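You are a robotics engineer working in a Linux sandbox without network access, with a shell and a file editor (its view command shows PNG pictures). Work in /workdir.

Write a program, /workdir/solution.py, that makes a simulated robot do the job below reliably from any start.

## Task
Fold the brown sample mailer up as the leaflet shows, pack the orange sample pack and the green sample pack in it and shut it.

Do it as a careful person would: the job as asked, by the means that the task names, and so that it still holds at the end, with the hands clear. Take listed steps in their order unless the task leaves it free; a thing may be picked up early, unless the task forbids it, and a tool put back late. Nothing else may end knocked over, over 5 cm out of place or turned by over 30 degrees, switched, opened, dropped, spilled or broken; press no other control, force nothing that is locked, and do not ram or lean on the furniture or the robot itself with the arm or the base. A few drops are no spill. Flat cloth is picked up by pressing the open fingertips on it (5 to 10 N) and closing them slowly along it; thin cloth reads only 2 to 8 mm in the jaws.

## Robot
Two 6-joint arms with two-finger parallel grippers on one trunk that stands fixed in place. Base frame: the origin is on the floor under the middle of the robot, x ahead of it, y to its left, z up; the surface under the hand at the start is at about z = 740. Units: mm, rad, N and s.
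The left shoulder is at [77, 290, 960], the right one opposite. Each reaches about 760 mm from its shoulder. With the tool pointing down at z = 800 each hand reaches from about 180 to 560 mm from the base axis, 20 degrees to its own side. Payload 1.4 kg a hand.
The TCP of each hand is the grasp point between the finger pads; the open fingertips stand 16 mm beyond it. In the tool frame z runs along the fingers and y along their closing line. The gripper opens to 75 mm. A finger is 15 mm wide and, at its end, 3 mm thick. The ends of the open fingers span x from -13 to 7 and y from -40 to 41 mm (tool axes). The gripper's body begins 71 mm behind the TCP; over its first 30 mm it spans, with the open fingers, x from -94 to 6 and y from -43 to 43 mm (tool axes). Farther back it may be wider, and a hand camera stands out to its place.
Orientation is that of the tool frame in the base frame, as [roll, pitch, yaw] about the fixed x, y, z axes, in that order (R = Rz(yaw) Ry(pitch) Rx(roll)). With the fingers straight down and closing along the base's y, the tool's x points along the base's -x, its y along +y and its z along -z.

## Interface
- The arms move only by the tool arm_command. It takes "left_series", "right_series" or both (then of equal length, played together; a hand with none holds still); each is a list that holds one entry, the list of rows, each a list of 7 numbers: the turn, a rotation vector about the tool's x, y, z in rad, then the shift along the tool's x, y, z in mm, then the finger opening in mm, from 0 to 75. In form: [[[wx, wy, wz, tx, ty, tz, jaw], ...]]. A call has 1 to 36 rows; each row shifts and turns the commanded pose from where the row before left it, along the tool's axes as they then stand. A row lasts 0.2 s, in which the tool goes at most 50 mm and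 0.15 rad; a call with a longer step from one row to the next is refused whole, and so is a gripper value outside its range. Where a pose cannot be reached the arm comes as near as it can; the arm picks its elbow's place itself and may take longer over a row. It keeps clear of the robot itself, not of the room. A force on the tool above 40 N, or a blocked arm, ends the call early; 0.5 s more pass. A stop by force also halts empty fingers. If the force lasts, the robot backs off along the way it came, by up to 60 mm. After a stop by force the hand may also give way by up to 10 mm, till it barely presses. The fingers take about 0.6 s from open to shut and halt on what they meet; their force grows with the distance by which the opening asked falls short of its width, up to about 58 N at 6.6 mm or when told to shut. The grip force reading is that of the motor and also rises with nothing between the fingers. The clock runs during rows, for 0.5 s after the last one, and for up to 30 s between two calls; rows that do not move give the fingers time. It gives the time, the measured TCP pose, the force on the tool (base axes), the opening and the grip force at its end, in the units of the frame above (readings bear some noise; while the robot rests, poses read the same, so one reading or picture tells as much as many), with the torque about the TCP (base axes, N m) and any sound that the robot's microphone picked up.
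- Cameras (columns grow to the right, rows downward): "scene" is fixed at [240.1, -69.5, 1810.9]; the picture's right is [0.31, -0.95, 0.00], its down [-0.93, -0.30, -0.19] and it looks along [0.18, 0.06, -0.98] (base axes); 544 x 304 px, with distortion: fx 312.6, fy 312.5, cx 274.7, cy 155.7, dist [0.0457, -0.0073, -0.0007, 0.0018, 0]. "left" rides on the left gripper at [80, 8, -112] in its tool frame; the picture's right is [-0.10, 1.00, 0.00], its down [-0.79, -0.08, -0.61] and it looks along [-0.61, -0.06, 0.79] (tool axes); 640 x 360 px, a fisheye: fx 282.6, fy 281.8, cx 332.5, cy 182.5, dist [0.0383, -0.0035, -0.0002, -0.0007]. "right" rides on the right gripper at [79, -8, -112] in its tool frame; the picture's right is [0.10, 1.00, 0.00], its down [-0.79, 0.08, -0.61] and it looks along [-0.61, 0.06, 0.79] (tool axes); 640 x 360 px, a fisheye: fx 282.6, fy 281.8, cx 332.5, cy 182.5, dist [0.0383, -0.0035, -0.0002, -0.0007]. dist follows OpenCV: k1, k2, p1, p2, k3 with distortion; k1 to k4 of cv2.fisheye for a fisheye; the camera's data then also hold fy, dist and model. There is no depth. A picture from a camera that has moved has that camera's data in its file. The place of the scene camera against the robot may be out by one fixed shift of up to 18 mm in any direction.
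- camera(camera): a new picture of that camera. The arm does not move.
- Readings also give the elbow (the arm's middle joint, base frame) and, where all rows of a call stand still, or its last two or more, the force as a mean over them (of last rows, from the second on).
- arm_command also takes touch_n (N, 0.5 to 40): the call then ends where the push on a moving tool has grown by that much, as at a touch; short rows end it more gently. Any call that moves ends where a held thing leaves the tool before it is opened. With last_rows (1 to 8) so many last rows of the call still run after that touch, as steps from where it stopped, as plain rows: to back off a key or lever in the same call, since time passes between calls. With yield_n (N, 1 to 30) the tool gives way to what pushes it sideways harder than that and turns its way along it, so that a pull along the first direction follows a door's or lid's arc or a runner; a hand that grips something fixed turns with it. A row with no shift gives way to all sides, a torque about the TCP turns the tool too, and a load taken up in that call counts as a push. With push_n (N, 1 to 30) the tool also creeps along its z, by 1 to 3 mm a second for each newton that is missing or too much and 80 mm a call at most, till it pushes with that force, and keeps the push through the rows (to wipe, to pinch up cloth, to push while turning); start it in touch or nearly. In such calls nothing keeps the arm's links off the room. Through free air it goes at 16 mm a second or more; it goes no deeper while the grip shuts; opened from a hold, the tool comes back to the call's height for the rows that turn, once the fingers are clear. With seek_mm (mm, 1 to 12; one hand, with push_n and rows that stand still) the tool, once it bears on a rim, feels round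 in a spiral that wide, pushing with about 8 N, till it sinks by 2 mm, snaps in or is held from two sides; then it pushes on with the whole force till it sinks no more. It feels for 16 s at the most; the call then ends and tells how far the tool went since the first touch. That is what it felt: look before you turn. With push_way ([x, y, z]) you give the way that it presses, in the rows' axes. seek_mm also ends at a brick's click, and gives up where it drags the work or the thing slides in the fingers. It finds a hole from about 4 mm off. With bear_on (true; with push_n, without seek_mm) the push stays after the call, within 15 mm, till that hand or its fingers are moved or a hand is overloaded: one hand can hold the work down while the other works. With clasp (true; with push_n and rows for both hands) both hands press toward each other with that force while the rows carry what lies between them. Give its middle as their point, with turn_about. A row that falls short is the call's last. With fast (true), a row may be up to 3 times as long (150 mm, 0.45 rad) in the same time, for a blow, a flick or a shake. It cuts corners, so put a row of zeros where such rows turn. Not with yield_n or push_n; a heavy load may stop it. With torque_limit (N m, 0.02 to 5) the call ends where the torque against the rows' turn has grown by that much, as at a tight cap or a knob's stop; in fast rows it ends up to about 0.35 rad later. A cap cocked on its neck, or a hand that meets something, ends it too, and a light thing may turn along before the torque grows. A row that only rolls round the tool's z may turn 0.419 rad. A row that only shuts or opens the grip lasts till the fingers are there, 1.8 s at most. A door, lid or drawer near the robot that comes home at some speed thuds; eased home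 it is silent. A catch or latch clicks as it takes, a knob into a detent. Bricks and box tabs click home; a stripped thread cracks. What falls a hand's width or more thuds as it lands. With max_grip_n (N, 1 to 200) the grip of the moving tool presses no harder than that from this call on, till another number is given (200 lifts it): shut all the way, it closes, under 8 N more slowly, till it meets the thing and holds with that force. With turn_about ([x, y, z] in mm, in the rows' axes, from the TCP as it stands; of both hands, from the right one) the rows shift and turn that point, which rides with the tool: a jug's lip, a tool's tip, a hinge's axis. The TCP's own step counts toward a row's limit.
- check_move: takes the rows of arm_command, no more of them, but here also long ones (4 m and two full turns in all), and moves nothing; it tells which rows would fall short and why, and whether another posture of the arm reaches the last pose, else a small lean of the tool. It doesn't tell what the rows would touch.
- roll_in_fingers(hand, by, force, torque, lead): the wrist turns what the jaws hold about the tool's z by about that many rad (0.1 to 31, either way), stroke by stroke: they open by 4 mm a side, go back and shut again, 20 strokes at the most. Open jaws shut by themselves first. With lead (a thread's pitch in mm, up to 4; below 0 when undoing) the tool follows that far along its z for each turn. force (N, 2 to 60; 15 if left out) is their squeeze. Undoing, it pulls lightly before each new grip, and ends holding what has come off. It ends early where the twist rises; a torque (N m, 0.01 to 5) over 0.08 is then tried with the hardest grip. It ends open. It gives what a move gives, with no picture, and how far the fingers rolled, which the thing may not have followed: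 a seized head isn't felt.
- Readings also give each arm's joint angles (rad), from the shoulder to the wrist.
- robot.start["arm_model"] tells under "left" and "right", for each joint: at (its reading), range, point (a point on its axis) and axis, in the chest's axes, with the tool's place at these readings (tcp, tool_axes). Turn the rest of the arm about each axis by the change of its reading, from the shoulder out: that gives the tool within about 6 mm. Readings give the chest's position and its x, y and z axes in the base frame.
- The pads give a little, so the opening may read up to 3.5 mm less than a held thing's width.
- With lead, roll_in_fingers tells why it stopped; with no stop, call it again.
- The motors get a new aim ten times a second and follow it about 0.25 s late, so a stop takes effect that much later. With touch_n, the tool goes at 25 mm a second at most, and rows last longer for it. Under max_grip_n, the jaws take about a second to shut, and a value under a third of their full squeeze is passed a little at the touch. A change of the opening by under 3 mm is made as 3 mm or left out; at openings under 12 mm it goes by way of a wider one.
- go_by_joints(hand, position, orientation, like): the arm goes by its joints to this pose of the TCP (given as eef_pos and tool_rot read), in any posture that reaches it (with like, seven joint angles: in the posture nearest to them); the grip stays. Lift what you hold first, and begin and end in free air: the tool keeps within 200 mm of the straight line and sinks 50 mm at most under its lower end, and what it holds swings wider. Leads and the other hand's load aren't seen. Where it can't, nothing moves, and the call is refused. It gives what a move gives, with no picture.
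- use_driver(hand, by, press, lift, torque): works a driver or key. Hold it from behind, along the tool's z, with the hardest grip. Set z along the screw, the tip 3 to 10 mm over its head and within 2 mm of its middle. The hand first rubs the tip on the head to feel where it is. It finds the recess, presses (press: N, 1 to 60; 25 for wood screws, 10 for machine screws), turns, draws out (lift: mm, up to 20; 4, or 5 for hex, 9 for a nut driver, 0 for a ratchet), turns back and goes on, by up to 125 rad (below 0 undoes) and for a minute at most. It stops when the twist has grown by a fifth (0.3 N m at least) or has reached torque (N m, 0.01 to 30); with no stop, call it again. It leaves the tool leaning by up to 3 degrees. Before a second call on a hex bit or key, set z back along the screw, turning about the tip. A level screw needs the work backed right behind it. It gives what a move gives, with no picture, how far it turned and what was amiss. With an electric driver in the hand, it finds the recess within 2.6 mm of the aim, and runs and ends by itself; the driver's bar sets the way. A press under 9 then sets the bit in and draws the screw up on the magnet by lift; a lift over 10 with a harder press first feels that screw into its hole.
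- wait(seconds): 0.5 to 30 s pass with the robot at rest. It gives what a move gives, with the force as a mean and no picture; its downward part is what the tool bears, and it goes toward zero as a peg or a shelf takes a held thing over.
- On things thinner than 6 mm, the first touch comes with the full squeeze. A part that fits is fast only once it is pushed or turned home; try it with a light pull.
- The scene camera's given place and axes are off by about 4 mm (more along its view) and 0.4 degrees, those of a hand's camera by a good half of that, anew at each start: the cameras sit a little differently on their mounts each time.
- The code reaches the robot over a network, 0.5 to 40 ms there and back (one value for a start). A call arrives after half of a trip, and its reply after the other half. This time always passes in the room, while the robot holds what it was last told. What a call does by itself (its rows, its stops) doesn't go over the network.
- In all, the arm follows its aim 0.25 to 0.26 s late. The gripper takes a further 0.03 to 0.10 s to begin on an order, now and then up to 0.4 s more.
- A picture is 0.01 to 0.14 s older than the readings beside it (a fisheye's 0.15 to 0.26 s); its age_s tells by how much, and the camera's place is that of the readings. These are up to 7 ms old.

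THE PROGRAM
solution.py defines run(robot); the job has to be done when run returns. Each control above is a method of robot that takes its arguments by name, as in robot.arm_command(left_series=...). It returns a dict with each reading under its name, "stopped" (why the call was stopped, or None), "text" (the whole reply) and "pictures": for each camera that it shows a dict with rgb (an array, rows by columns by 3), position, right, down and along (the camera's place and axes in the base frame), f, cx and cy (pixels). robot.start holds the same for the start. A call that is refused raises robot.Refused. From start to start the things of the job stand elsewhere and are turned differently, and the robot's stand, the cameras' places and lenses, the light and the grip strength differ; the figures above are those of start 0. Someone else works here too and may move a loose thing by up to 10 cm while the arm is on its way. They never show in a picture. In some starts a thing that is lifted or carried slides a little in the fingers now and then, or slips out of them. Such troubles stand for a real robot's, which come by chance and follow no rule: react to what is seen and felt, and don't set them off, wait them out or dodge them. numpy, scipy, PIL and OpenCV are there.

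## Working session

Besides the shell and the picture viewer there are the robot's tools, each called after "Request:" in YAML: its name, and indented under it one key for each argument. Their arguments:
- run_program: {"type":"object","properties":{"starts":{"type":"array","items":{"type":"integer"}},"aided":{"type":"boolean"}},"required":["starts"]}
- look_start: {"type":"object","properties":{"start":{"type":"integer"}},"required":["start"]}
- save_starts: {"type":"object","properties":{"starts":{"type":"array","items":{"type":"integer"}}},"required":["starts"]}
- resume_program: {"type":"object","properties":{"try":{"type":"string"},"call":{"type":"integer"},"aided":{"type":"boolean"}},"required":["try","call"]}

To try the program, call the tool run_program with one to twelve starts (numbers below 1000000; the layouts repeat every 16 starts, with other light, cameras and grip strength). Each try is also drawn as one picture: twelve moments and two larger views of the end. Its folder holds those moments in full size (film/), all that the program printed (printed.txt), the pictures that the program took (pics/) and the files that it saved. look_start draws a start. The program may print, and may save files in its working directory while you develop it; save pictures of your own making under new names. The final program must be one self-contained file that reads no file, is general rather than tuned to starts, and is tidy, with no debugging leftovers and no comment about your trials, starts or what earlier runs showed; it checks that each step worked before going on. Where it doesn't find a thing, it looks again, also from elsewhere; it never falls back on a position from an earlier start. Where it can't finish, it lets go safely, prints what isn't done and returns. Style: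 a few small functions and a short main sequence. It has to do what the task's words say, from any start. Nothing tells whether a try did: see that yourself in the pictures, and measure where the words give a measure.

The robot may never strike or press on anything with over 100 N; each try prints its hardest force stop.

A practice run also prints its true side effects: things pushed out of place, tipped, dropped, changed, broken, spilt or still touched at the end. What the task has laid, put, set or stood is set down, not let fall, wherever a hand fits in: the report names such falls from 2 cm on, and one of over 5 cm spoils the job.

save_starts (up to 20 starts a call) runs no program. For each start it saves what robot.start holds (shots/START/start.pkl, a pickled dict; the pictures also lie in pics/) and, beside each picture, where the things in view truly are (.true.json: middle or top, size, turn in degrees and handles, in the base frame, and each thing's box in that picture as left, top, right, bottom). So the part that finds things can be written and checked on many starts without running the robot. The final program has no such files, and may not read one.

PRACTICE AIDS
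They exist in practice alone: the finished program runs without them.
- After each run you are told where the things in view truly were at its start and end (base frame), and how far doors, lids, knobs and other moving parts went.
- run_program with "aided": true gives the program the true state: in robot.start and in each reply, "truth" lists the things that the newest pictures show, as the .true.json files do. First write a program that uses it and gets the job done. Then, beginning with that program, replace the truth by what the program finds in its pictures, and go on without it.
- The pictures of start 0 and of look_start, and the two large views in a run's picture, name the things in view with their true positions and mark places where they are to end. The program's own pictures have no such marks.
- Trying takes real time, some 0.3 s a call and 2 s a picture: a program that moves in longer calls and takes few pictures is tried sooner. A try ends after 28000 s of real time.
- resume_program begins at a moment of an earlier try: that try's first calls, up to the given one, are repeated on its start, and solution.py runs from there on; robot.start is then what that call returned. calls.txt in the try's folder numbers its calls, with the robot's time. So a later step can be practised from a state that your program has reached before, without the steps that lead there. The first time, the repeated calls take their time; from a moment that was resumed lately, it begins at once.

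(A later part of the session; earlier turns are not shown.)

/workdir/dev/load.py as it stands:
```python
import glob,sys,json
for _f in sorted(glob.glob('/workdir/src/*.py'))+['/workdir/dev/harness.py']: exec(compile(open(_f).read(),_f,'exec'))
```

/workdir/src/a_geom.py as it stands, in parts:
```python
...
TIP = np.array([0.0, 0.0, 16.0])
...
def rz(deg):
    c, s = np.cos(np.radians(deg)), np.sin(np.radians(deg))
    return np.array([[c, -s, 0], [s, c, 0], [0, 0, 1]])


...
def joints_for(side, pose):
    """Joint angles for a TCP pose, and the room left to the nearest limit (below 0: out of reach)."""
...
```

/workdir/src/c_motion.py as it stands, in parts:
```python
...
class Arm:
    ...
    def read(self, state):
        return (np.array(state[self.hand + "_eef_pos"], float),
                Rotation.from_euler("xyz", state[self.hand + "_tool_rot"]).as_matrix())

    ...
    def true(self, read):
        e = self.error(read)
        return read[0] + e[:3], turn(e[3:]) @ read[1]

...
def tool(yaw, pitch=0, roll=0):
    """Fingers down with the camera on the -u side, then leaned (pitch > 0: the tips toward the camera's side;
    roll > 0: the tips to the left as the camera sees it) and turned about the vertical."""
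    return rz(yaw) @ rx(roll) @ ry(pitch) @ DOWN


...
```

```bash
cd /workdir && cat dev/exp.py dev/harness.py dev/build.py
```

```text
def begin(c):
    park(c,'left','right')
    pic=c.picture('scene'); place,score=find_blank(pic,given_pose(pic))
    c.place=true_place(c.robot.truth); c.place_weight=np.array([3,3,1])
    calibrate(c); print()
def sn(a): return np.sin(np.radians(a))
def cs(a): return np.cos(np.radians(a))
def sync(c):
    if c.robot.truth: c.place=true_place(c.robot.truth)
def hold(c,h,u,v,R,f=20,j=0,z=3,high=100):
    c.travel(**{h:at([u,v,high],R,j)})
    c.go(h,at([u,v,z+6],R,j),at([u,v,z+1],R,j),at([u,v,z],R,j,push=(0,0,-f))); show(c,'hold',[h])
def up(c,h,z=100):
    p,R=c.aim(h); j=c.arms[h].jaw
    c.go(h,(p+[0,0,1],R,j,FREE),(np.r_[p[:2],z],R,j,FREE))
def front_pinch(c,grip=12,f=26):
    h='right'; sync(c); v=35; T=lambda r:tool(90,-8-max(r,0)*0.45,r); R=T(-3)
    c.travel(right=at([-132,v,60],R,72,1))
    c.go(h,at([-132,v,4],R,72,1)); c.settle(h,1.0); show(c,'over',[h])
    c.go(h,at([-131,v,0],R,72,1),at([-124,v,0],R,72,1,(2,0,-2)),speed=15); show(c,'in',[h])
    c.go(h,at([-51,v,3],T(-3),72,-1,(0,0,-f)),speed=25); show(c,'press',[h])
    g=c.grip(h,0,grip) or 68; show(c,'shut',[h],[h])
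    for r in (3,8,15,25,35,46):
        g=c.state[h+'_finger_gap'] or 62
        c.go(h,at([min(-51,max(-60,-120+g)),v,3],T(r),g,-1,(0,0,-f),True),speed=30); show(c,r,[h])
    c.picture(h)
    c.go(h,at([-60,v,3],T(46),62,-1,(0,0,-8),True),at([-60,v,4],T(46),75,-1),rest=3); show(c,'open',[h]); c.go(h,at([-95,v,70],R,75)); show(c,'up',[h])
def seesaw(c):
    sync(c); R=tool(90,-15); hold(c,'right',-108,-30,R,8,high=50)
    L=tool(0,-30,-40); c.travel(left=at([190,175,70],L)); c.go('left',at([190,170,5],L)); show(c,'beside',['left'],['left','right'])
    c.go('left',at([190,118,5],L),at([190,118,15],L)); show(c,'under',['left'])
    up(c,'right',40); hold(c,'right',0,-20,tool(90,-25),high=40); c.picture('left'); show(c,'held')
def front_sweep(c,tops=(70,100,125,150)):
    sync(c); h='right'; v=-25
    c.travel(right=at([-135,v,50],tool(90,-20,-10))); c.grip(h,0)
    hold(c,'left',20,35,tool(0,-5,-35),22); sync(c)
    def arc(a,f=5):
        w=np.clip((a-60)/40,0,1); r=62-14*w
        return at([-61.5-r*cs(a)-4*sn(a),v,1.5+r*sn(a)-13*(1-w)-2*cs(a)*w],tool(90,-20,-10),push=f*np.array([1-w+w*sn(a),0,w*cs(a)]))
    a0=angles(c).get('F') or 19
    for t in tops:
        p=arc(a0,0); c.go(h,(p[0]-[10,0,0],*p[1:])); c.go(h,*[arc(a) for a in np.arange(a0,t+1,5)],speed=40); show(c,t,[h])
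        c.go(h,*[(arc(a)[0]-[8,0,-8],arc(a)[1],0,FREE) for a in np.arange(t,t*0.4,-10)],speed=80); show(c,'out',[h],[h]); a0=angles(c).get('F') or t*0.5
def pinch(c,h,crease,az,L,yaw,pitch,top=44,grip=10,f=22):
    sync(c); d=np.array([cs(az),sn(az),0]); s=int(np.sign(tool(yaw)[:,1]@d)); j=min(75,L+11); o=np.array([*crease,0.]); Z=np.array([0,0,1.])
    T=lambda r:tool(yaw,pitch-max(r,0)*0.3,s*r); R=T(-3)
    park(c,OTHER[h]); c.travel(**{h:at(o+d*(L+8)+80*Z,R,j,s)}); c.go(h,at(o+d*(L+8)+4*Z,R,j,s),max_grip_n=200); c.settle(h,1.0)
    c.go(h,at(o+d*(L+7),R,j,s),at(o+d*(L+1.5),R,j,s,-2*Z),speed=15)
    c.go(h,at(o+d*(L-j-1.5)+3*Z,R,j,-s,-f*Z),speed=25)
    g=c.grip(h,0,grip); show(c,'shut',[h])
    c.go(h,*[at(o-d*(1.5+4*max(0,1-r/30))+3*Z,T(r),L+3-r/8,-s,-f*Z,True) for r in np.linspace(0,top,7)],speed=40); show(c,'rolled',[h],[h])
    c.go(h,at(o-d*1.5+3*Z,T(top),L,-s,-8*Z,True)); c.go(h,at(o-d*1.5+4*Z,T(top),75,-s),rest=2,max_grip_n=200)
    c.go(h,at(o+d*L/2+70*Z,R,75)); show(c,'up',[h])
def back1(c):
    pinch(c,'left',(192,86.7),90,53.7,0,-24,36)
    hold(c,'right',0,-10,tool(90,-30),22,high=110); sync(c)
    h='left'; c.go(h,at([192,165,40],tool(0,-30,-45)),at([192,160,3],tool(0,-30,-45)),at([192,122,3],tool(0,-30,-45)),speed=60); show(c,'under',[h],[h])
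    for a0,a1 in ((5,25),(25,50),(50,80)):
        c.go(h,*[back_arc(a) for a in range(a0,a1+1,5)],speed=70); show(c,a1,[h],[h])
    c.go(h,*[back_arc(a) for a in range(75,20,-10)]); show(c,'out',[h],[h])
def back_arc(a,r=130): return at([61.5+r*cs(a)+5*sn(a),122-12*min(1,a/40),r*sn(a)],tool(0,-30+min(a,120)/4,-45))
def back2(c):
    up(c,'right'); hold(c,'right',-20,-159,tool(0,-20,25),22); sync(c); h='left'
    for a0,a1 in ((25,100),(100,130),(130,150)):
        c.go(h,*[back_arc(a) for a in range(a0,a1+1,5)],speed=90); show(c,a1,[h],[h])
    c.go(h,*[back_arc(a) for a in range(145,50,-10)]); show(c,'out',[h],[h,'scene']); c.angles.update(front=73,back=73); c.go(h,at([130,190,110],tool(0,-15,-45))); up(c,'right')

OTHER={'left':'right','right':'left'}
def inner_pinches(c):
    for h,s in SIDE.items(): pinch(c,h,(-10,168*s),90*s,59.8,0,-12,38,8,18)
def spot(name,p,**ang):
    o,R=fold({k.replace('_',' '):v for k,v in ang.items()})[name]; return o+R@p
def ears(c,h):
    s=SIDE[h]; hold(c,OTHER[h],0,-50*s,tool(80*s,-35),22); sync(c); R=tool(-75*s,-50)
    for wall,k in (('front',-1),('back',1)):
        name=h+' '+wall+' ear'; P=lambda e,r=44: spot(name,[k*88,s*(94.8+r),-4],**{wall:75,name:e})
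        c.travel(**{h:at(P(-25,75)+[0,0,60],R)}); c.go(h,at(P(-25,75),R),at(P(-25),R)); show(c,'at')
        c.go(h,*[at(P(e),R) for e in range(-20,91,10)],speed=60); show(c,90,[h],[h])
        c.go(h,*[at(P(e),R) for e in range(100,151,10)],speed=60); show(c,150,[h],[h])
        c.go(h,*[at(P(e),R) for e in range(130,49,-20)],at(P(50,70)+[0,0,60],R)); show(c,'out',[],[h])
    up(c,OTHER[h])
def side(c,h):
    s=SIDE[h]; hold(c,OTHER[h],0,-45*s,tool(80*s,-22),22); sync(c); T=lambda r:tool(0,-22,-r*s); u=-3
    c.travel(**{h:at([u,245*s,70],T(40))})
    c.go(h,at([u,243*s,3],T(40)),at([u,213*s,3],T(40)),speed=60)
    c.go(h,*[at([u,s*(101+112*cs(a)),112*sn(a)],T(40-a/9)) for a in range(5,91,5)],speed=80); show(c,'up',[h],[h])
    for a in range(105,256,30):
        st=[]
        for b in (a,a+15):
            v,z=93+47*cs(b)-5*max(0,-sn(b)),66+47*sn(b); r=30-(b-90)/6
            st.append(at([u,s*v,z],T(r),(101-v)/cs(r),-s))
        c.go(h,*st,speed=50); show(c,a+15,[h],[h])
    c.grip(h,0,15); show(c,'squeezed',[h],[h]); c.grip(h,30); up(c,h,110); up(c,OTHER[h]); show(c,'done',[],[h,OTHER[h]])
def front0(c): pinch(c,'right',(-61.5,35),180,62.5,90,-14,45,12,25)
def back_arc(a,r=190): return at([61.5+r*cs(a),66,r*sn(a)],tool(0,-40+min(a,60)*0.5,-45-min(a,90)/6))
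def back1(c):
    sync(c); h='right'; v=-15; T=lambda r:tool(90,-25,r)
    c.go(h,at([-106,v,30],T(-12),75,1),at([-106,v,12],T(-12),75,1,(0,0,-3)),at([-106,v,3],T(-12),75,1,(0,0,-8)),speed=50); show(c,'seesaw',[h])
    R=back_arc(0)[1]; c.travel(left=at([250,190,90],R)); c.go('left',at([256,150,4],R),at([256,66,4],R),speed=80); show(c,'under',['left'],['left'])
    c.go(h,at([-30,v,3],T(0),75,-1,(0,0,-18)),at([-30,v,3],T(22),75,-1,(0,0,-24)),speed=40); show(c,'held',[h],['left'])
    h='left'
    for a0,a1 in ((5,25),(25,50),(50,80)):
        c.go(h,*[back_arc(a) for a in range(a0,a1+1,5)],speed=90); show(c,a1,[h],[h])
    c.go(h,*[back_arc(a) for a in range(75,20,-10)],speed=150); show(c,'out',[h],[h])
def back2(c):
    up(c,'right',60); hold(c,'right',-20,-157,tool(0,-20,25),22,high=60); sync(c); h='left'
    for a0,a1 in ((25,100),(100,130),(130,150)):
        c.go(h,*[back_arc(a) for a in range(a0,a1+1,5)],speed=120); show(c,a1,[h],[h])
    c.go(h,*[back_arc(a) for a in range(145,60,-10)],speed=150); show(c,'out',[h],[h]); c.go(h,at([140,180,180],tool(0,-25,-55))); c.angles.update(back=73); up(c,'right',60)
def front1(c):
    sync(c); h='right'; v=-25; R=tool(90,-35,-12)
    c.travel(right=at([-135,v,50],R),left=at([0,200,130],tool(-90,-35)))
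    hold(c,'left',15,45,tool(-90,-35),22,high=70); sync(c)
    def arc(a,f=5):
        w=np.clip((a-60)/40,0,1); r=62-14*w
        return at([-61.5-r*cs(a)-4*sn(a),v,max(1,1.5+r*sn(a)-14*(1-w)-2*cs(a)*w)],R,push=f*np.array([1-w+w*sn(a),0,w*cs(a)]))
    c.go(h,at([-131,v,2],R)); c.go(h,*[arc(a) for a in np.arange(10,146,5)],speed=40); show(c,'over',[h])
    c.go(h,*[(arc(a)[0]-[8,0,-8],R,0,FREE) for a in np.arange(145,55,-10)],speed=80); show(c,'out',[h],[h]); c.angles.update(front=73)
    up(c,h); up(c,'left')
def ears(c,h):
    s=SIDE[h]; R=tool(-75*s,-50); c.travel(**{h:at([-30,170*s,110],R)}); hold(c,OTHER[h],0,-50*s,tool(80*s,-35),18); sync(c)
    for wall,k in (('front',-1),('back',1)):
        name=h+' '+wall+' ear'; P=lambda e,r=44: spot(name,[k*88,s*(94.8+r),-4],**{wall:73,name:e})
        c.go(h,at(P(-10,85)+[0,0,20],R),at(P(-25,75),R),at(P(-30),R)); show(c,'at')
        c.go(h,*[at(P(e),R) for e in range(-20,151,10)],speed=70); show(c,150,[h],[h])
        c.go(h,*[at(P(e),R) for e in range(130,49,-20)],at(P(40,90)+[0,0,20],R)); show(c,'out',[],[h]); c.angles[name]=70
    up(c,OTHER[h]); up(c,h)
def rails(c,h):
    s=SIDE[h]; R=tool(90*s,48); sync(c); v=92*s
    c.travel(**{OTHER[h]:at([-20,-220*s,110],tool(0,-22,40*s))})
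    c.travel(**{h:at([-30,200*s,150],tool(0),75)}); c.travel(**{h:at([-30,180*s,110],R,75)})
    c.go(h,at([0,v,80],R,75)); c.settle(h,1.5); show(c,'over',[h],[h])
    c.go(h,at([0,v,64],R,75,0,(0,0,-5)),speed=30); show(c,'on',[h],[h])
    for j,z in ((55,60),(38,55),(24,49)):
        c.go(h,at([0,v,z],R,j,0,(0,0,-8)),speed=10); show(c,j,[h],[h])
def inner_pinches(c):
    for h,s in SIDE.items(): pinch(c,h,(-10,168*s),90*s,59.8,0,-8,38,11,24)
def back_arc(a,r=145): return at([61.5+r*cs(a),72,r*sn(a)],tool(0,-15,-86))
def back1(c):
    sync(c); h='right'; v=-15; T=lambda r:tool(90,-25,r)
    c.go(h,at([-106,v,30],T(-12),75,1),at([-106,v,12],T(-12),75,1,(0,0,-3)),at([-106,v,3],T(-12),75,1,(0,0,-12)),speed=50); show(c,'seesaw',[h])
    L=lambda r:tool(0,-15,-r); c.travel(left=at([200,190,70],L(55))); c.go('left',at([200,165,4],L(55)),at([200,122,4],L(55)),speed=80); show(c,'under',['left'],['left'])
    c.go('left',at([200,100,25],L(70)),at([198,72,55],L(86)),speed=60); show(c,'deep',['left'],['left'])
    c.go(h,at([-30,v,3],T(0),75,-1,(0,0,-18)),at([-30,v,3],T(22),75,-1,(0,0,-24)),speed=40); show(c,'held',[h],['left'])
    h='left'
    for a0,a1 in ((25,50),(50,80)):
        c.go(h,*[back_arc(a) for a in range(a0,a1+1,5)],speed=90); show(c,a1,[h],[h])
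    c.go(h,*[back_arc(a) for a in range(75,20,-10)],speed=150); show(c,'out',[h],[h])
def back2(c):
    up(c,'right',60); hold(c,'right',-20,-157,tool(0,-20,25),22,high=60); sync(c); h='left'
    for a0,a1 in ((25,100),(100,130),(130,150)):
        c.go(h,*[back_arc(a) for a in range(a0,a1+1,5)],speed=120); show(c,a1,[h],[h])
    c.go(h,*[back_arc(a) for a in range(145,54,-10)],speed=150); show(c,'out',[h],[h]); c.go(h,at([140,180,130],tool(0,-25,-70))); c.angles.update(back=73); up(c,'right',60)

# ================= DEV HARNESS
import pickle, base64, traceback
np.set_printoptions(precision=1, suppress=True, linewidth=200)
REF={'left outer wall':(0,98.2),'right outer wall':(0,-98.2),'back wall':(61.5,0),'front wall':(-61.5,0)}
SHORT={'left outer wall':'Lo','left wall top':'Lt','left inner wall':'Li','right outer wall':'Ro','right wall top':'Rt','right inner wall':'Ri','front wall':'F','back wall':'B','left front ear':'LFe','right front ear':'RFe','left back ear':'LBe','right back ear':'RBe','lid':'lid','left lid wing':'Lw','right lid wing':'Rw','tuck flap':'T'}
class Spy:
    def __init__(s, robot, n=0):
        s.r=robot; s.start=robot.start; s.n=n; s.Refused=robot.Refused; s.truth=robot.start.get('truth'); s.pics=[]; s.cell=None; s.log=[]
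    def __getattr__(s, name):
        def f(**kw):
            r=getattr(s.r,name)(**kw); s.n+=1
            if r.get('truth'): s.truth=r['truth']
            for k in r:
                if not k.startswith(('left_','right_','chest','left joints','right joints')) and k not in('time','text','truth','pictures','stops so far') and not k.startswith('stopped in') and r[k]: print('  [call %d %s: %s]'%(s.n,k,r[k]))
            if name=='arm_command': s.log.append(dict(n=s.n,state={k:v for k,v in r.items() if k not in('pictures','text')},told={h:a.told for h,a in s.cell.arms.items()},hands=[k[:-7] for k in kw if 'series' in k]))
            if name=='camera':
                c=s.cell; h=kw['camera']
                s.pics.append(dict(n=s.n,cam=h,pic=r['pictures'][h],truth=r.get('truth'),cell=dump(c)))
            return r
        return f
def dump(c):
    d={k:v for k,v in c.__dict__.items() if k not in('robot','arms','state')}
    return pickle.dumps((d,{h:a.__dict__ for h,a in c.arms.items()},{k:v for k,v in c.state.items() if k not in('pictures','text','truth')}))
def true_place(truth):
    a=[];b=[]
    for t in truth or []:
        if t['name'][20:] in REF: a.append(REF[t['name'][20:]]); b.append(t['pivot'][:2])
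        if t['name']=='brown sample mailer': m=t
    if not truth: return None
    if len(a)<3: return np.array([*m['centre'][:2],m['yaw']+90])
    a=np.array(a)@[1,1j];b=np.array(b)@[1,1j]; w=np.angle(((b-b.mean())*np.conj(a-a.mean())).sum()); c=b.mean()-np.exp(1j*w)*a.mean()
    return np.array([c.real,c.imag,np.degrees(w)])
def angles(c):
    return {SHORT[t['name'][20:]]:t['now'] for t in c.robot.truth or [] if t['name'][20:] in SHORT}
def show(c, label='', hands=(), cams=()):
    for k in cams: c.picture(k)
    A=angles(c); m=[t for t in c.robot.truth or [] if t['name']=='brown sample mailer']
    s='%d %s:'%(c.robot.n,label)
    for h in hands:
        s+=' %s%s e%s f%s g%.0f/%.0f'%(h[0].upper(),c.tip(h)[0],c.tip(h)[0]-c.aim(h)[0],np.round(c.state[h+'_wrist_force']).astype(int),c.state[h+'_finger_gap'],c.state[h+'_grasp_force'])
    if m: s+=' |box %s z%d t%d|'%((true_place(c.robot.truth)-c.place),m[0]['centre'][2]-741,m[0]['tilt'])
    print(' '.join(s.split()),' '.join('%s=%d'%(k,A[k]) for k in SHORT.values() if k in A and abs(A[k])>0.9))
def run_stages(robot, stages, saved=None):
    spy=Spy(robot); c=Cell(spy); spy.cell=c; ck={}
    if saved:
        n,blob=pickle.loads(base64.b64decode(saved)); d,arms,st=pickle.loads(blob)
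        c.__dict__.update(d); spy.n=n; c.state=st
        for h in arms: c.arms[h].__dict__.update(arms[h])
    try:
        for name in stages:
            print('==',name,'call',spy.n,'t',c.state['time'])
            eval(name if '(' in name else name+'(c)')
            c.state=spy.wait(seconds=0.5)
            ck[name]=(spy.n,dump(c)); show(c,'after '+name)
    except Exception:
        print(traceback.format_exc()[-900:])
    pickle.dump(ck,open('ck.pkl','wb')); pickle.dump(spy.pics,open('pics.pkl','wb')); pickle.dump(spy.log,open('log.pkl','wb'))
# usage: build.py [-r rundir stage] stage1 stage2 ...
import sys,glob,pickle,base64,os
a=sys.argv[1:]; saved=None
if a[0]=='-r':
    ck=pickle.load(open(glob.glob(f'runs/{a[1]}*')[0]+'/ck.pkl','rb')); print('resume',os.path.basename(glob.glob(f'runs/{a[1]}*')[0]),'call',ck[a[2]][0])
    saved=base64.b64encode(pickle.dumps(ck[a[2]])).decode(); a=a[3:]
s=''.join(open(f).read() for f in sorted(glob.glob('src/*.py'))+['dev/harness.py','dev/exp.py'])
s+=f'\ndef run(robot):\n    run_stages(robot,{a!r},{saved!r})\n'
compile(s,'solution.py','exec'); open('solution.py','w').write(s)
if saved and not os.environ.get('NODRY'):
    G={'__name__':'x'}; exec(open('dev/dry.py').read(),G); G['dry'](a,saved=saved)
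```

```bash
cd /workdir && cat src/b_vision.py dev/dry.py dev/p.sh dev/crop.py dev/model.py; ls runs shots
```

```text
# ---------------------------------------------------------------- the flat blank
# Mailer frame: origin on the table under the middle of the floor panel, u toward the lid, v to the left.

HALF_OUTLINE = [(-113.5, 3), (-117, 8), (-124, 10), (-124, 94), (-122.2, 94.5), (-119.6, 127.3), (-106.3, 151.3),
                (-68, 151.3), (-65, 148), (-63, 148), (-63, 161), (-59.1, 161.1), (-56, 227.8), (-46, 227.8),
                (-45, 231), (-21, 231), (-20, 227.8), (20, 227.8), (21, 231), (45, 231), (46, 227.8), (56, 227.8),
                (59.1, 161.1), (63, 161), (63, 148), (65, 148), (68, 151.3), (106.3, 151.3), (119.9, 127.3),
                (122.4, 94.5), (127.5, 93), (129, 98), (138, 112.5), (157.5, 129.2), (178.3, 140.4),
                (218.2, 140.4), (237.4, 87.3), (244, 86), (244.1, 82.8), (284, 81.8), (295, 74.6), (300.4, 62.5)]
OUTLINE = np.r_[HALF_OUTLINE, np.array(HALF_OUTLINE)[::-1] * [1, -1]]
SLOT = np.array([(-12.3, -2.2), (12.3, -2.2), (12.3, 2.2), (-12.3, 2.2)])
SLOTS = [SLOT + (u, v) for u in (-32.3, 32.3) for v in (-90.9, 90.9)]
MOUNT = {"left": (np.array([80.3, 7.8, -112]), turn(np.radians([-28.43, -31.39, 91.8]))),
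         "right": (np.array([79.2, -8.5, -112]), turn(np.radians([-30.57, -27.74, 81.1])))}


def edge_samples(polygons, step=4.0):
    """Points along the polygons' sides, and the directions there that lead off the card."""
    points, normals = [], []
    for polygon in polygons:
        for a, b in zip(polygon, np.roll(polygon, -1, 0)):
            n = int(norm(b - a) // step)
            for i in range(n):
                points.append([*(a + (b - a) * (i + 0.5) / n), CARD])
                normals.append(np.array([a[1] - b[1], b[0] - a[0], 0]) / norm(b - a))
    return np.array(points), np.array(normals)


def camera_mount(hand, pics):
    """The camera's pose in the tool frame, from where it sees the two open fingertips."""
    grey = np.max([p["rgb"].mean(2) for p in pics], 0).astype(np.float32)
    tips = []
    for y in (-39.6, 39.6):
        u, v = project(pics[0], MOUNT[hand], [6.5, y, 15.3]).astype(int)
        window = cv2.resize(grey[v - 22:v + 23, u - 22:u + 23], None, fx=5, fy=5, interpolation=cv2.INTER_CUBIC)
        dark = (window < (np.median(window) + window.min()) / 2).astype(np.uint8)
        _, labels, stats, _ = cv2.connectedComponentsWithStats(dark)
        rows, cols = np.nonzero(labels == 1 + stats[1:, 4].argmax())
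        near = (rows > rows.min() + 5) & (rows < rows.min() + 25)
        tips.append([u - 22.4 + cols[near].mean() / 5, v - 22.4 + rows.min() / 5])
    d = rays(pics[0], MOUNT[hand], tips)
    depth = np.linalg.lstsq(np.c_[-d[0], d[1]], [0, 79.2, 0], rcond=None)[0]
    return [6.5, 0, 15.3] - depth @ d / 2, MOUNT[hand][1]


def brownness(rgb):
    c = rgb.astype(np.float32)
    return (c[..., 0] - c[..., 2]) / (c.sum(-1) + 60)


def find_blank(pic, pose):
    """Rough place (x, y, yaw) of the flat blank in one picture, and how well its shape matches there."""
    res = 5.0
    xs, ys = np.arange(-150, 950, res), np.arange(-700, 700, res)
    view = top_view(pic, pose, xs, ys, TABLE + CARD)
    brown, seen = brownness(view), view.max(2) > 70
    brown = (np.clip((brown - np.percentile(brown[seen], 40)) / 0.05, 0, 1) * 2 - 1) * seen
    best = (-1, None)
    for yaw in range(-180, 180, 3):
        shape = cv2.fillPoly(np.zeros((141, 141), np.uint8),
                             [np.round((OUTLINE @ rz(yaw)[:2, :2].T)[:, ::-1] / res + 70).astype(np.int32)], 1)
        rim = cv2.dilate(shape, np.ones((9, 9))) - shape
        score = cv2.matchTemplate(brown.astype(np.float32), np.float32(shape / shape.sum() - rim / rim.sum()),
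                                  cv2.TM_CCORR) / 2
        i, j = np.unravel_index(score.argmax(), score.shape)
        if score[i, j] > best[0]:
            best = score[i, j], np.array([xs[i + 70], ys[j + 70], yaw])
    return best[1], best[0]


def match_edges(pic, pose, points, normals, reach):
    """For each model point the strongest brown-to-grey step within reach pixels along its normal."""
    c = cv2.GaussianBlur(pic["rgb"].astype(np.float32), (0, 0), 0.7)
    dark = cv2.morphologyEx(np.uint8(c[..., 0] < 110), cv2.MORPH_OPEN, np.ones((7, 7)))
    warmth = np.where(cv2.dilate(dark, np.ones((9, 9))), np.nan, c[..., 0] - c[..., 2])
    uv = project(pic, pose, points)
    n = (project(pic, pose, points + np.cross(normals, [0, 0, 1])) - uv)[:, ::-1] * [-1, 1]
    n *= (np.sign(((project(pic, pose, points + normals) - uv) * n).sum(1)) / norm(n, axis=1))[:, None]
    s = np.arange(-reach - 2, reach + 2.01, 0.5)
    X = uv[:, None] + n[:, None] * s[:, None]
    w = map_coordinates(warmth, [X[..., 1], X[..., 0]], order=1, cval=np.nan)
    step = np.nan_to_num(w[:, :-6] + w[:, 1:-5] + w[:, 2:-4] - w[:, 4:-2] - w[:, 5:-1] - w[:, 6:]) / 3
    i, k = np.arange(len(uv)), step[:, 1:-1].argmax(1) + 1
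    a, b, c = step[i, k - 1], step[i, k], step[i, k + 1]
    offset = s[3 + k] + 0.25 * np.clip((c - a) / np.maximum(2 * b - a - c, 1e-6), -1, 1)
    return uv + n * offset[:, None], n, (b > 12) & (b >= np.maximum(a, c)) & (np.minimum(a, c) > 0)


def fit_camera(pic, pose, points, normals, reaches=(40, 25, 15, 8, 4, 2)):
    """Camera pose in the mailer frame that lays the model's edges on the picture's; also the matches."""
    for reach in reaches:
        uv, n, ok = match_edges(pic, pose, points, normals, reach)

        def moved(x):
            return pose[0] + x[:3], turn(x[3:] / 300) @ pose[1]

        fit = least_squares(lambda x: np.r_[((project(pic, moved(x), points[ok]) - uv[ok]) * n[ok]).sum(1), x * 0.02],
                            np.zeros(6), loss="cauchy", f_scale=reach / 6)
        pose = moved(fit.x)
    ok[ok] = abs(fit.fun[:-6]) < 1
    return pose, (points[ok], uv[ok], n[ok])

# ideal robot; prints limits and clearances.  usage: dry.py x y yaw stage...
exec(open('/workdir/dev/load.py').read()); exec(open('/workdir/dev/model.py').read()); exec(open('/workdir/dev/exp.py').read())
import collections
GRID={}
for _n,(_,_,_,_o) in PANELS.items():
    _o=np.array(_o,np.float32); _g=[(u,v,1.5) for u in np.arange(-130,305,9.) for v in np.arange(-230,231,9.) if cv2.pointPolygonTest(_o,(u,v),False)>0]
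    GRID[_n]=np.r_[np.array(_g).reshape(-1,3),edge_samples([_o.astype(float)],5)[0]]
class Fake:
    Refused=Exception; truth=None; n=0; dry=True; cell=None
    def __init__(s):
        s.pose={h:(np.array([290.0,420*SIDE[h],970]),DOWN) for h in SIDE}; s.jaw={h:75 for h in SIDE}; s.t=0; s.start=s.state(); s.worst={}
    def state(s):
        d={'stopped':None,'time':s.t,'text':'','pictures':{k:None for k in('left','right','scene')}}
        for h in SIDE:
            d[h+'_eef_pos']=s.pose[h][0]; d[h+'_tool_rot']=Rotation.from_matrix(s.pose[h][1]).as_euler('xyz'); d[h+'_finger_gap']=s.jaw[h]; d[h+'_wrist_force']=[0,0,0]
        return d
    def arm_command(s,**kw):
        hs=[h for h in SIDE if h+'_series' in kw]; s.n+=1; s.t+=0.5; c=s.cell
        P={n:compose(c.frame(),p) for n,p in fold(getattr(c,'angles',{})).items() if n}; X={n:GRID[n]@P[n][1].T+P[n][0] for n in P}; X={n:x for n,x in X.items() if x[:,2].max()>TABLE+25}
        for i in range(len(kw[hs[0]+'_series'][0])):
            s.t+=0.2; w={}
            for h in hs:
                r=kw[h+'_series'][0][i]; s.pose[h]=compose(s.pose[h],(np.array(r[3:6]),turn(r[:3]))); s.jaw[h]=r[6]
                w['body']=min(w.get('body',999),body_gap(SIDE[h],s.pose[h],r[6])); w['room'+h[0]]=joints_for(SIDE[h],s.pose[h])[1]
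                true=c.arms[h].aims.pop(0); w['table']=min(w.get('table',999),table_gap(SIDE[h],true,r[6])+6)
                a,b,rad=arm_caps(SIDE[h],true,r[6])
                for n,x in X.items():
                    D=segd(a[:,None],b[:,None],x[None],x[None])-rad[:,None]; k=D.min(1).argmin()
                    w[h[0]+('fin' if k<6 else 'cam' if k in(11,12) else 'body')+':'+n]=D.min()+9
            w['arm']=arm_gap(s.pose['left'],s.jaw['left'],s.pose['right'],s.jaw['right'])
            for k in w: s.worst[k]=min(s.worst.get(k,999),w[k])
        return s.state()
    def wait(s,seconds): s.t+=seconds; return s.state()
    def camera(s,camera): return s.state()
_row=Arm.row
def row(s,pose,jaw,load): s.__dict__.setdefault('aims',[]).append(pose); return _row(s,pose,jaw,load)
Arm.row=row
Cell.settle=lambda *a,**k:None
def show(c,label='',hands=(),cams=()):
    bad={k:int(v)-9*(':' in k)-6*(k=='table') for k,v in c.robot.worst.items() if v<(12 if k[:4]!='room' else 5)}
    if bad: print(label,str(bad).replace("'",''))
    c.robot.worst={}
def angles(c): return collections.defaultdict(float)
def dry(stages,place=None,saved=None):
    c=Cell(Fake()); c.robot.cell=c
    if saved:
        n,blob=pickle.loads(base64.b64decode(saved)); d,arms,st=pickle.loads(blob); c.__dict__.update(d)
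        for h in arms: c.arms[h].__dict__.update(arms[h]); c.robot.pose[h]=c.arms[h].told; c.robot.jaw[h]=c.arms[h].jaw
        c.state=c.robot.state()
    else: c.place=np.array(place,float)
    for name in stages: eval(name if '(' in name else name+'(c)'); show(c,'end '+name)
    print('time',round(c.robot.t))
if __name__=='__main__': dry(sys.argv[4:],sys.argv[1:4])
#!/bin/bash
# p.sh run [from [to]] : printed lines without the noise
grep -v '^==' /workdir/runs/$1*/printed.txt | grep -v ' after ' | sed -n "${2:-1},${3:-999}p" | cut -c1-${4:-230}
import sys,cv2,numpy as np
# usage: crop.py cols scale x0 y0 x1 y1 files...  (crop in the upright picture) -> v/a.png
cols,sc=int(sys.argv[1]),float(sys.argv[2]); x0,y0,x1,y1=map(int,sys.argv[3:7]); ims=[]
for f in sys.argv[7:]:
    im=cv2.imread(f)
    if 'left' in f or 'right' in f: im=im[::-1,::-1].copy()
    im=cv2.resize(im[y0:y1,x0:x1],None,fx=sc,fy=sc,interpolation=cv2.INTER_CUBIC if sc>=1 else cv2.INTER_AREA)
    cv2.putText(im,f.split('/')[-1][:-4],(3,14),0,0.5,(0,0,255),1); ims.append(im)
while len(ims)%cols: ims.append(np.zeros_like(ims[0]))
cv2.imwrite('v/a.png',np.vstack([np.hstack(ims[i:i+cols]) for i in range(0,len(ims),cols)]))
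# ---- offline collision model
CAPS=[(0,1,[0,1,14],[-2,12,-58],4),(0,1,[-5,1,14],[-62,12,-56],4),(0,1,[0,14,-60],[-70,14,-62],10),
   (0,0,[-82,-32,-80],[-82,32,-80],12),(0,0,[-6,-32,-80],[-6,32,-80],12),(0,0,[-82,32,-80],[-6,32,-80],12),(0,0,[-82,-32,-80],[-6,-32,-80],12),
   (0,0,[-44,0,-100],[-44,0,-166],31),(0,0,[84,-8,-118],[84,8,-118],14),(0,0,[-20,0,-125],[80,0,-120],5),
   (1,0,[5.7,-7,6.6],[7,1,-9],43.5),(1,0,[45,0,-6],[72,0,72.5],33),(1,0,[0,0,0],[77,0,0],33),(2,0,[31,0,60],[240,0,67],40)]
ISHAND=np.array([c[0]==0 for c in CAPS for _ in range(1+c[1])])
def arm_caps(side,pose,jaw):
    q=joints_for(side,pose)[0]; _,pts,_=chain(side,q)
    r3 = rz(-side * q[0]) @ ry(q[1]) @ ry(q[2] - 90); F=[pose,(pts[3],r3@ry(q[3])),(pts[2],r3)]
    a=[];b=[];r=[]
    for f,fin,p,q_,rad in CAPS:
        for s in ((1,-1) if fin else (1,)):
            off=np.array([0,s*jaw/2*fin,0]); a.append(F[f][0]+F[f][1]@(np.multiply(p,[1,s,1])+off)); b.append(F[f][0]+F[f][1]@(np.multiply(q_,[1,s,1])+off)); r.append(rad)
    return np.array(a),np.array(b),np.array(r)
def segd(p,q,r,s):
    d1=q-p;d2=s-r;w=p-r; a=(d1*d1).sum(-1)+1e-9;e=(d2*d2).sum(-1)+1e-9;f=(d2*w).sum(-1);c=(d1*w).sum(-1);b=(d1*d2).sum(-1)
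    u=np.clip((b*f-c*e)/(a*e-b*b+1e-6),0,1); t=np.clip((b*u+f)/e,0,1); u=np.clip((b*t-c)/a,0,1)
    return norm(w+d1*u[...,None]-d2*t[...,None],axis=-1)
def arm_gap(pl,jl,pr,jr):
    a,b,r=arm_caps(1,pl,jl); c,d,_=arm_caps(-1,pr,jr)
    D=segd(a[:,None],b[:,None],c[None],d[None])-r[:,None]-r-8*(ISHAND[:,None]^ISHAND[None])
    return D.min()
def body_gap(side,pose,jaw):
    a,b,r=arm_caps(side,pose,jaw); X=np.r_[a,b]; dx=X[:,0]-163; dz=np.maximum(X[:,2]-861,810-X[:,2])
    return (np.hypot(np.maximum(dx,0),np.maximum(dz,0))+np.minimum(np.maximum(dx,dz),0)-np.r_[r,r]).min()-6
def table_gap(side,pose,jaw):
    a,b,r=arm_caps(side,pose,jaw); return (np.minimum(a[:,2],b[:,2])-r)[4:].min()-TABLE
runs:
002_start0
003_start0
004_start0
004_start10
004_start14
005_start0
006_start0
007_start0
008_start0
009_start0
010_start14
011_start14
012_start14
013_start14
014_start14
015_start14
016_start14
017_start14
018_start14
019_start14
020_start14
021_start14
022_start15
023_start15
024_start15
025_start15
026_start15
027_start15
028_start15
029_start15
030_start15
031_start15
032_start15
033_start15

shots:
0
1
10
11
12
13
14
15
2
3
4
5
6
7
8
9
```

```bash
cd /workdir && grep -n "def drag" -A32 dev/exp_old.py | tail -60; ls start0/pics
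```

```text
190-    hold(c,'left',0,30,tool(-30,0,-35),z=-14)
191-    h='right'; R=tool(90,0,-6); v=-60; j=24; off=[0,j/2,0]; sync(c)
192-    c.play({h:c.swing(h,c.to_base([-100,v,120],R),j)})
193-    c.go(h,at([-128,v,4],R,off,j)); c.settle(h,1.0)
194-    c.go(h,at([-126,v,-3],R,off,j),at([-110,v,-3],R,off,j),speed=15); show(c,'edge',[h])
195-    for t in (2,6,12,20,30,45):
196-        c.go(h,at([-61.5-(62.5-14)*cs(t),v,60*sn(t)-2],R,off,j),speed=20); show(c,t,[h])
197-    c.go(h,at([-80,v,48],R,off,j),speed=20); show(c,60,[h])
198-    c.go(h,at([-80,v,90],R,off,j),speed=50); show(c,'up',[h])
199-    R=tool(90,-15)
200-    for t in (90,90,110,130,150,165):
201-        a=np.radians(angles(c)['F'])
202-        if a<0.8:
203-            c.go(h,([-132,v,50],R,0),([-132,v,max(0,62.5*np.sin(a)-7)],R,0),([-61.5-62.5*np.cos(a)+10,v,max(0,62.5*np.sin(a)-7)],R,0),([-95,v,40],R,0),speed=30)
204-        r=45/np.sin(np.radians(min(t,90)))
205-        arc=lambda t:[-61.5-r*np.cos(np.radians(t))-5*np.sin(np.radians(t)),v,1.5+r*np.sin(np.radians(t))-2*np.cos(np.radians(t))]
206-        ts=list(range(90,t,15))+[t]
207-        c.go(h,*[(arc(a),R,0) for a in ts],speed=50); show(c,('in',t),[h])
208-        c.go(h,*[(arc(a),R,0) for a in ts[::-1]],([-112,v,44],R,0),([-132,v,44],R,0),speed=80); print('   out',angles(c)['F'],end=' ')
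209-        c.robot.wait(seconds=5); print(angles(c)['F'],end=' ')
210-        if t in(90,165): c.robot.wait(seconds=30); print(angles(c)['F'],end=' ')
211-        print()
212-    c.picture('left');c.picture('right');c.picture('scene')
213-def pinch_test(c):
214-    h='right'; v=-50; R=tool(90,0,-2); sync(c)
215-    c.play({h:c.swing(h,c.to_base([-90,v,100],R),75)})
--
306:def drag(c,goal=(390,0,0),z=0):
307-    start=c.place.copy(); d=np.array(goal)-start
308-    def pose(h,t,z):
309-        s=SIDE[h]; R=tool(-90*s,-15)
310-        return np.r_[(start+d*t)[:2],TABLE+z]+rz(d[2]*(t-0.5))@[0,105*s,0]-R@TIP,R
311-    c.play({h:c.swing(h,pose(h,0,60),0)+[(pose(h,0,zz),0) for zz in (40,20,10,6,3,z)] for h in SIDE},rest=1); show(c,'down',SIDE)
312-    n=int(max(norm(d[:2]),abs(d[2])*2)/10)+2
313-    c.play({h:[(pose(h,t,z),0) for t in np.linspace(0,1,n)] for h in SIDE}); c.place=np.array(goal,float); show(c,'dragged',SIDE)
314-    c.play({h:[(pose(h,1,zz),0) for zz in (4,10,30,60,90)] for h in SIDE}); show(c,'up'); sync(c); park(c,*SIDE)
315-def spat_test(c):
316-    hold(c,'right',0,-50,tool(30,0,0),j=40,z=-7); sync(c)
317-    h='left'; j=60; off=[0,30,0]
318-    c.play({h:c.swing(h,c.to_base([0,220,100],tool(15,0,-65)),j)})
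319-    for lean,u,edge in ((68,88,151),(50,88,151),(68,0,228),(68,33,231)):
320-        R=tool(15,0,-lean); sync(c); print('--',lean,u)
321-        c.go(h,at([u,edge+8,25],R,off,j),at([u,edge+8,7],R,off,j)); c.settle(h,1.5)
322-        for d,z in [(-6,-3),(3,-3),(8,-3),(16,-3),(16,12)]:
323-            c.go(h,at([u,edge-d,z],R,off,j),speed=20); print(c.tip(h)[0]+R@off,end=' '); show(c,(d,z),[h])
324-        c.picture(h)
325-        c.go(h,at([u,edge+10,12],R,off,j),at([u,edge+10,40],R,off,j))
326-def tab_lift(c):
327-    h='left'; R=tool(90,-3); sync(c); u=-33
328-    c.play({h:c.swing(h,c.to_base([u,238,80],R),42),'right':c.swing('right',c.to_base([-140,-60,60],tool(90,0,-30)),0)})
329-    c.go(h,([u,238,5],R,42)); c.settle(h,1.0); show(c,'over',[h],[h])
330-    c.go(h,([u,237,0],R,42),([u,232,0],R,42),speed=15); show(c,'in',[h],[h])
331-    c.go(h,(None,None,0),rest=4,max_grip_n=15); show(c,'shut',[h],[h])
332-    c.go(h,([u,228,70],rx(9)@R,0),speed=40); show(c,'up',[h],[h,'right'])
333-def under_front(c):
334-    h='right'; R=tool(90,0,-30); v=-60
335-    c.go(h,([-140,v,4],R,0),([-112,v,4],R,0),speed=40); show(c,'under',[h],[h])
336-    c.go('left',(None,None,42),rest=3); c.go('left',([-33,240,120],None,None)); show(c,'let go',[h],[h])
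337-def tab_lift(c):
338-    h='left'; R=tool(90,-3); sync(c); u=-33
000_left.json
000_left.png
000_right.json
000_right.png
000_scene.json
000_scene.png
```

View /workdir/start0/pics/000_scene.png

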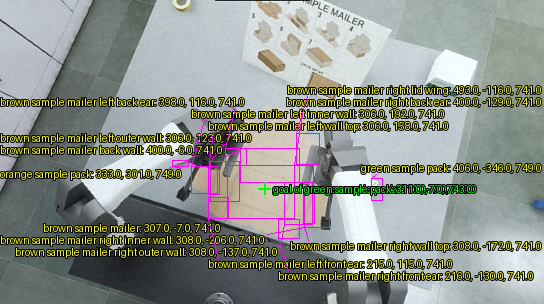

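```bash
cd /workdir && python3 - <<'E'
import re,ast
s=open('dev/exp.py').read()
t=ast.parse(s); last={}
for n in t.body:
    k=n.name if isinstance(n,ast.FunctionDef) else ast.unparse(n)
    last[k]=ast.get_source_segment(s,n)
for k in ('front_pinch','seesaw','front_sweep'): last.pop(k)
s='\n'+'\n'.join(last.values())+'\n'
s=s.replace("tool(0,-15,-86)","tool(0,-24,-84)").replace("L=lambda r:tool(0,-15,-r)","L=lambda r:tool(0,-24,-r)").replace("L(86)","L(84)")
open('dev/exp.py','w').write(s)
E
python3 dev/build.py -r 023 drag inner_pinches front0 back1 back2 front1 "ears(c,'right')" "ears(c,'left')" "rails(c,'left')"; python3 -c "
import json,glob
for t in json.load(open(glob.glob('shots/15/pics/*scene.true.json')[0])):
    if any(k in t['name'] for k in ('left inner','tuck','left wall top','mailer lid','left lid')): print(t)
"
```

```text
resume 023_start15 call 34
130 {rooml: 0}
150 {body: 3, rooml: 0}
out {rooml: 0}
150 {rfin:right front ear: -3}
at {rfin:right wing: -1}
150 {rfin:right back ear: -3, rfin:right wing: 1}
150 {lfin:left front ear: -4}
at {lfin:left wing: -1}
150 {lfin:left back ear: -3, lfin:left wing: 1}
on {lfin:left front ear: -2, lfin:left back ear: -2}
55 {lfin:left front ear: -3, lfin:left back ear: -3}
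38 {lfin:left front ear: -3, lfin:left back ear: -3}
24 {lfin:left front ear: -1, lfin:left back ear: -1}
time 173Traceback (most recent call last):
  File "<string>", line 4, in <module>
    if any(k in t['name'] for k in ('left inner','tuck','left wall top','mailer lid','left lid')): print(t)
       ~~~^^^^^^^^^^^^^^^^^^^^^^^^^^^^^^^^^^^^^^^^^^^^^^^^^^^^^^^^^^^^^^^^^^^^^^^^^^^^^^^^^^^^^^^
  File "<string>", line 4, in <genexpr>
    if any(k in t['name'] for k in ('left inner','tuck','left wall top','mailer lid','left lid')): print(t)
                ~^^^^^^^^
TypeError: string indices must be integers, not 'str'
```

```bash
cd /workdir && python3 -c "
import json,glob
d=json.load(open(glob.glob('shots/15/pics/*scene.true.json')[0]))
print(d.keys())
for t in d['things']:
    if any(k in t['name'] for k in ('left inner','tuck','goal of gr')): print(t)
exec(open('dev/load.py').read())
c=type('C',(),{})(); 
for a in (25,90,130,150):
  for pitch in (-24,-15):
    R=rz(-5.6)@tool(0,pitch,-84); p=np.array([397,25,740])+rz(-5.6)@[61.5+145*np.cos(np.radians(a)),72,145*np.sin(np.radians(a))]
    print(a,pitch,joints_for(1,(p-R@TIP,R))[0].round())
"
```

```text
dict_keys(['time_s', 'things'])
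{'name': 'brown sample mailer left inner wall', 'centre': [451.0, 283.0, 741.0], 'handles': [[458.0, 306.0, 741.0]], 'moves': 'turns', 'axis': [0.95, -0.3, 0.0], 'pivot': [441.0, 254.0, 741.0], 'now': 0.0, 'shut_open': [90.0, 0.0], 'box': [215, 162, 248, 194]}
25 -24 [  4.  76.  74. -46.  23.  75.]
25 -15 [  4.  81.  59. -27.  14.  65.]
90 -24 [  3.  45. 123. -63.  23.  74.]
90 -15 [  3.  46. 113. -44.  14.  64.]
130 -24 [  3.  47. 144. -86.  22.  74.]
130 -15 [  2.  44. 137. -65.  13.  63.]
150 -24 [   2.   59.  147. -101.   22.   74.]
150 -15 [  2.  53. 141. -78.  13.  62.]
```

```bash
cd /workdir && sed -i 's/r\*sn(a)\],tool(0,-24,-84))/r*sn(a)],tool(0,-24+min(a,100)\/10,-84))/' dev/exp.py && python3 dev/build.py -r 023 drag inner_pinches front0 back1 back2 front1 "ears(c,'right')" "ears(c,'left')" "rails(c,'left')" | head -5
```

```text
resume 023_start15 call 34
150 {rooml: 3}
150 {rfin:right front ear: -3}
at {rfin:right wing: -1}
150 {rfin:right back ear: -3, rfin:right wing: 1}
```

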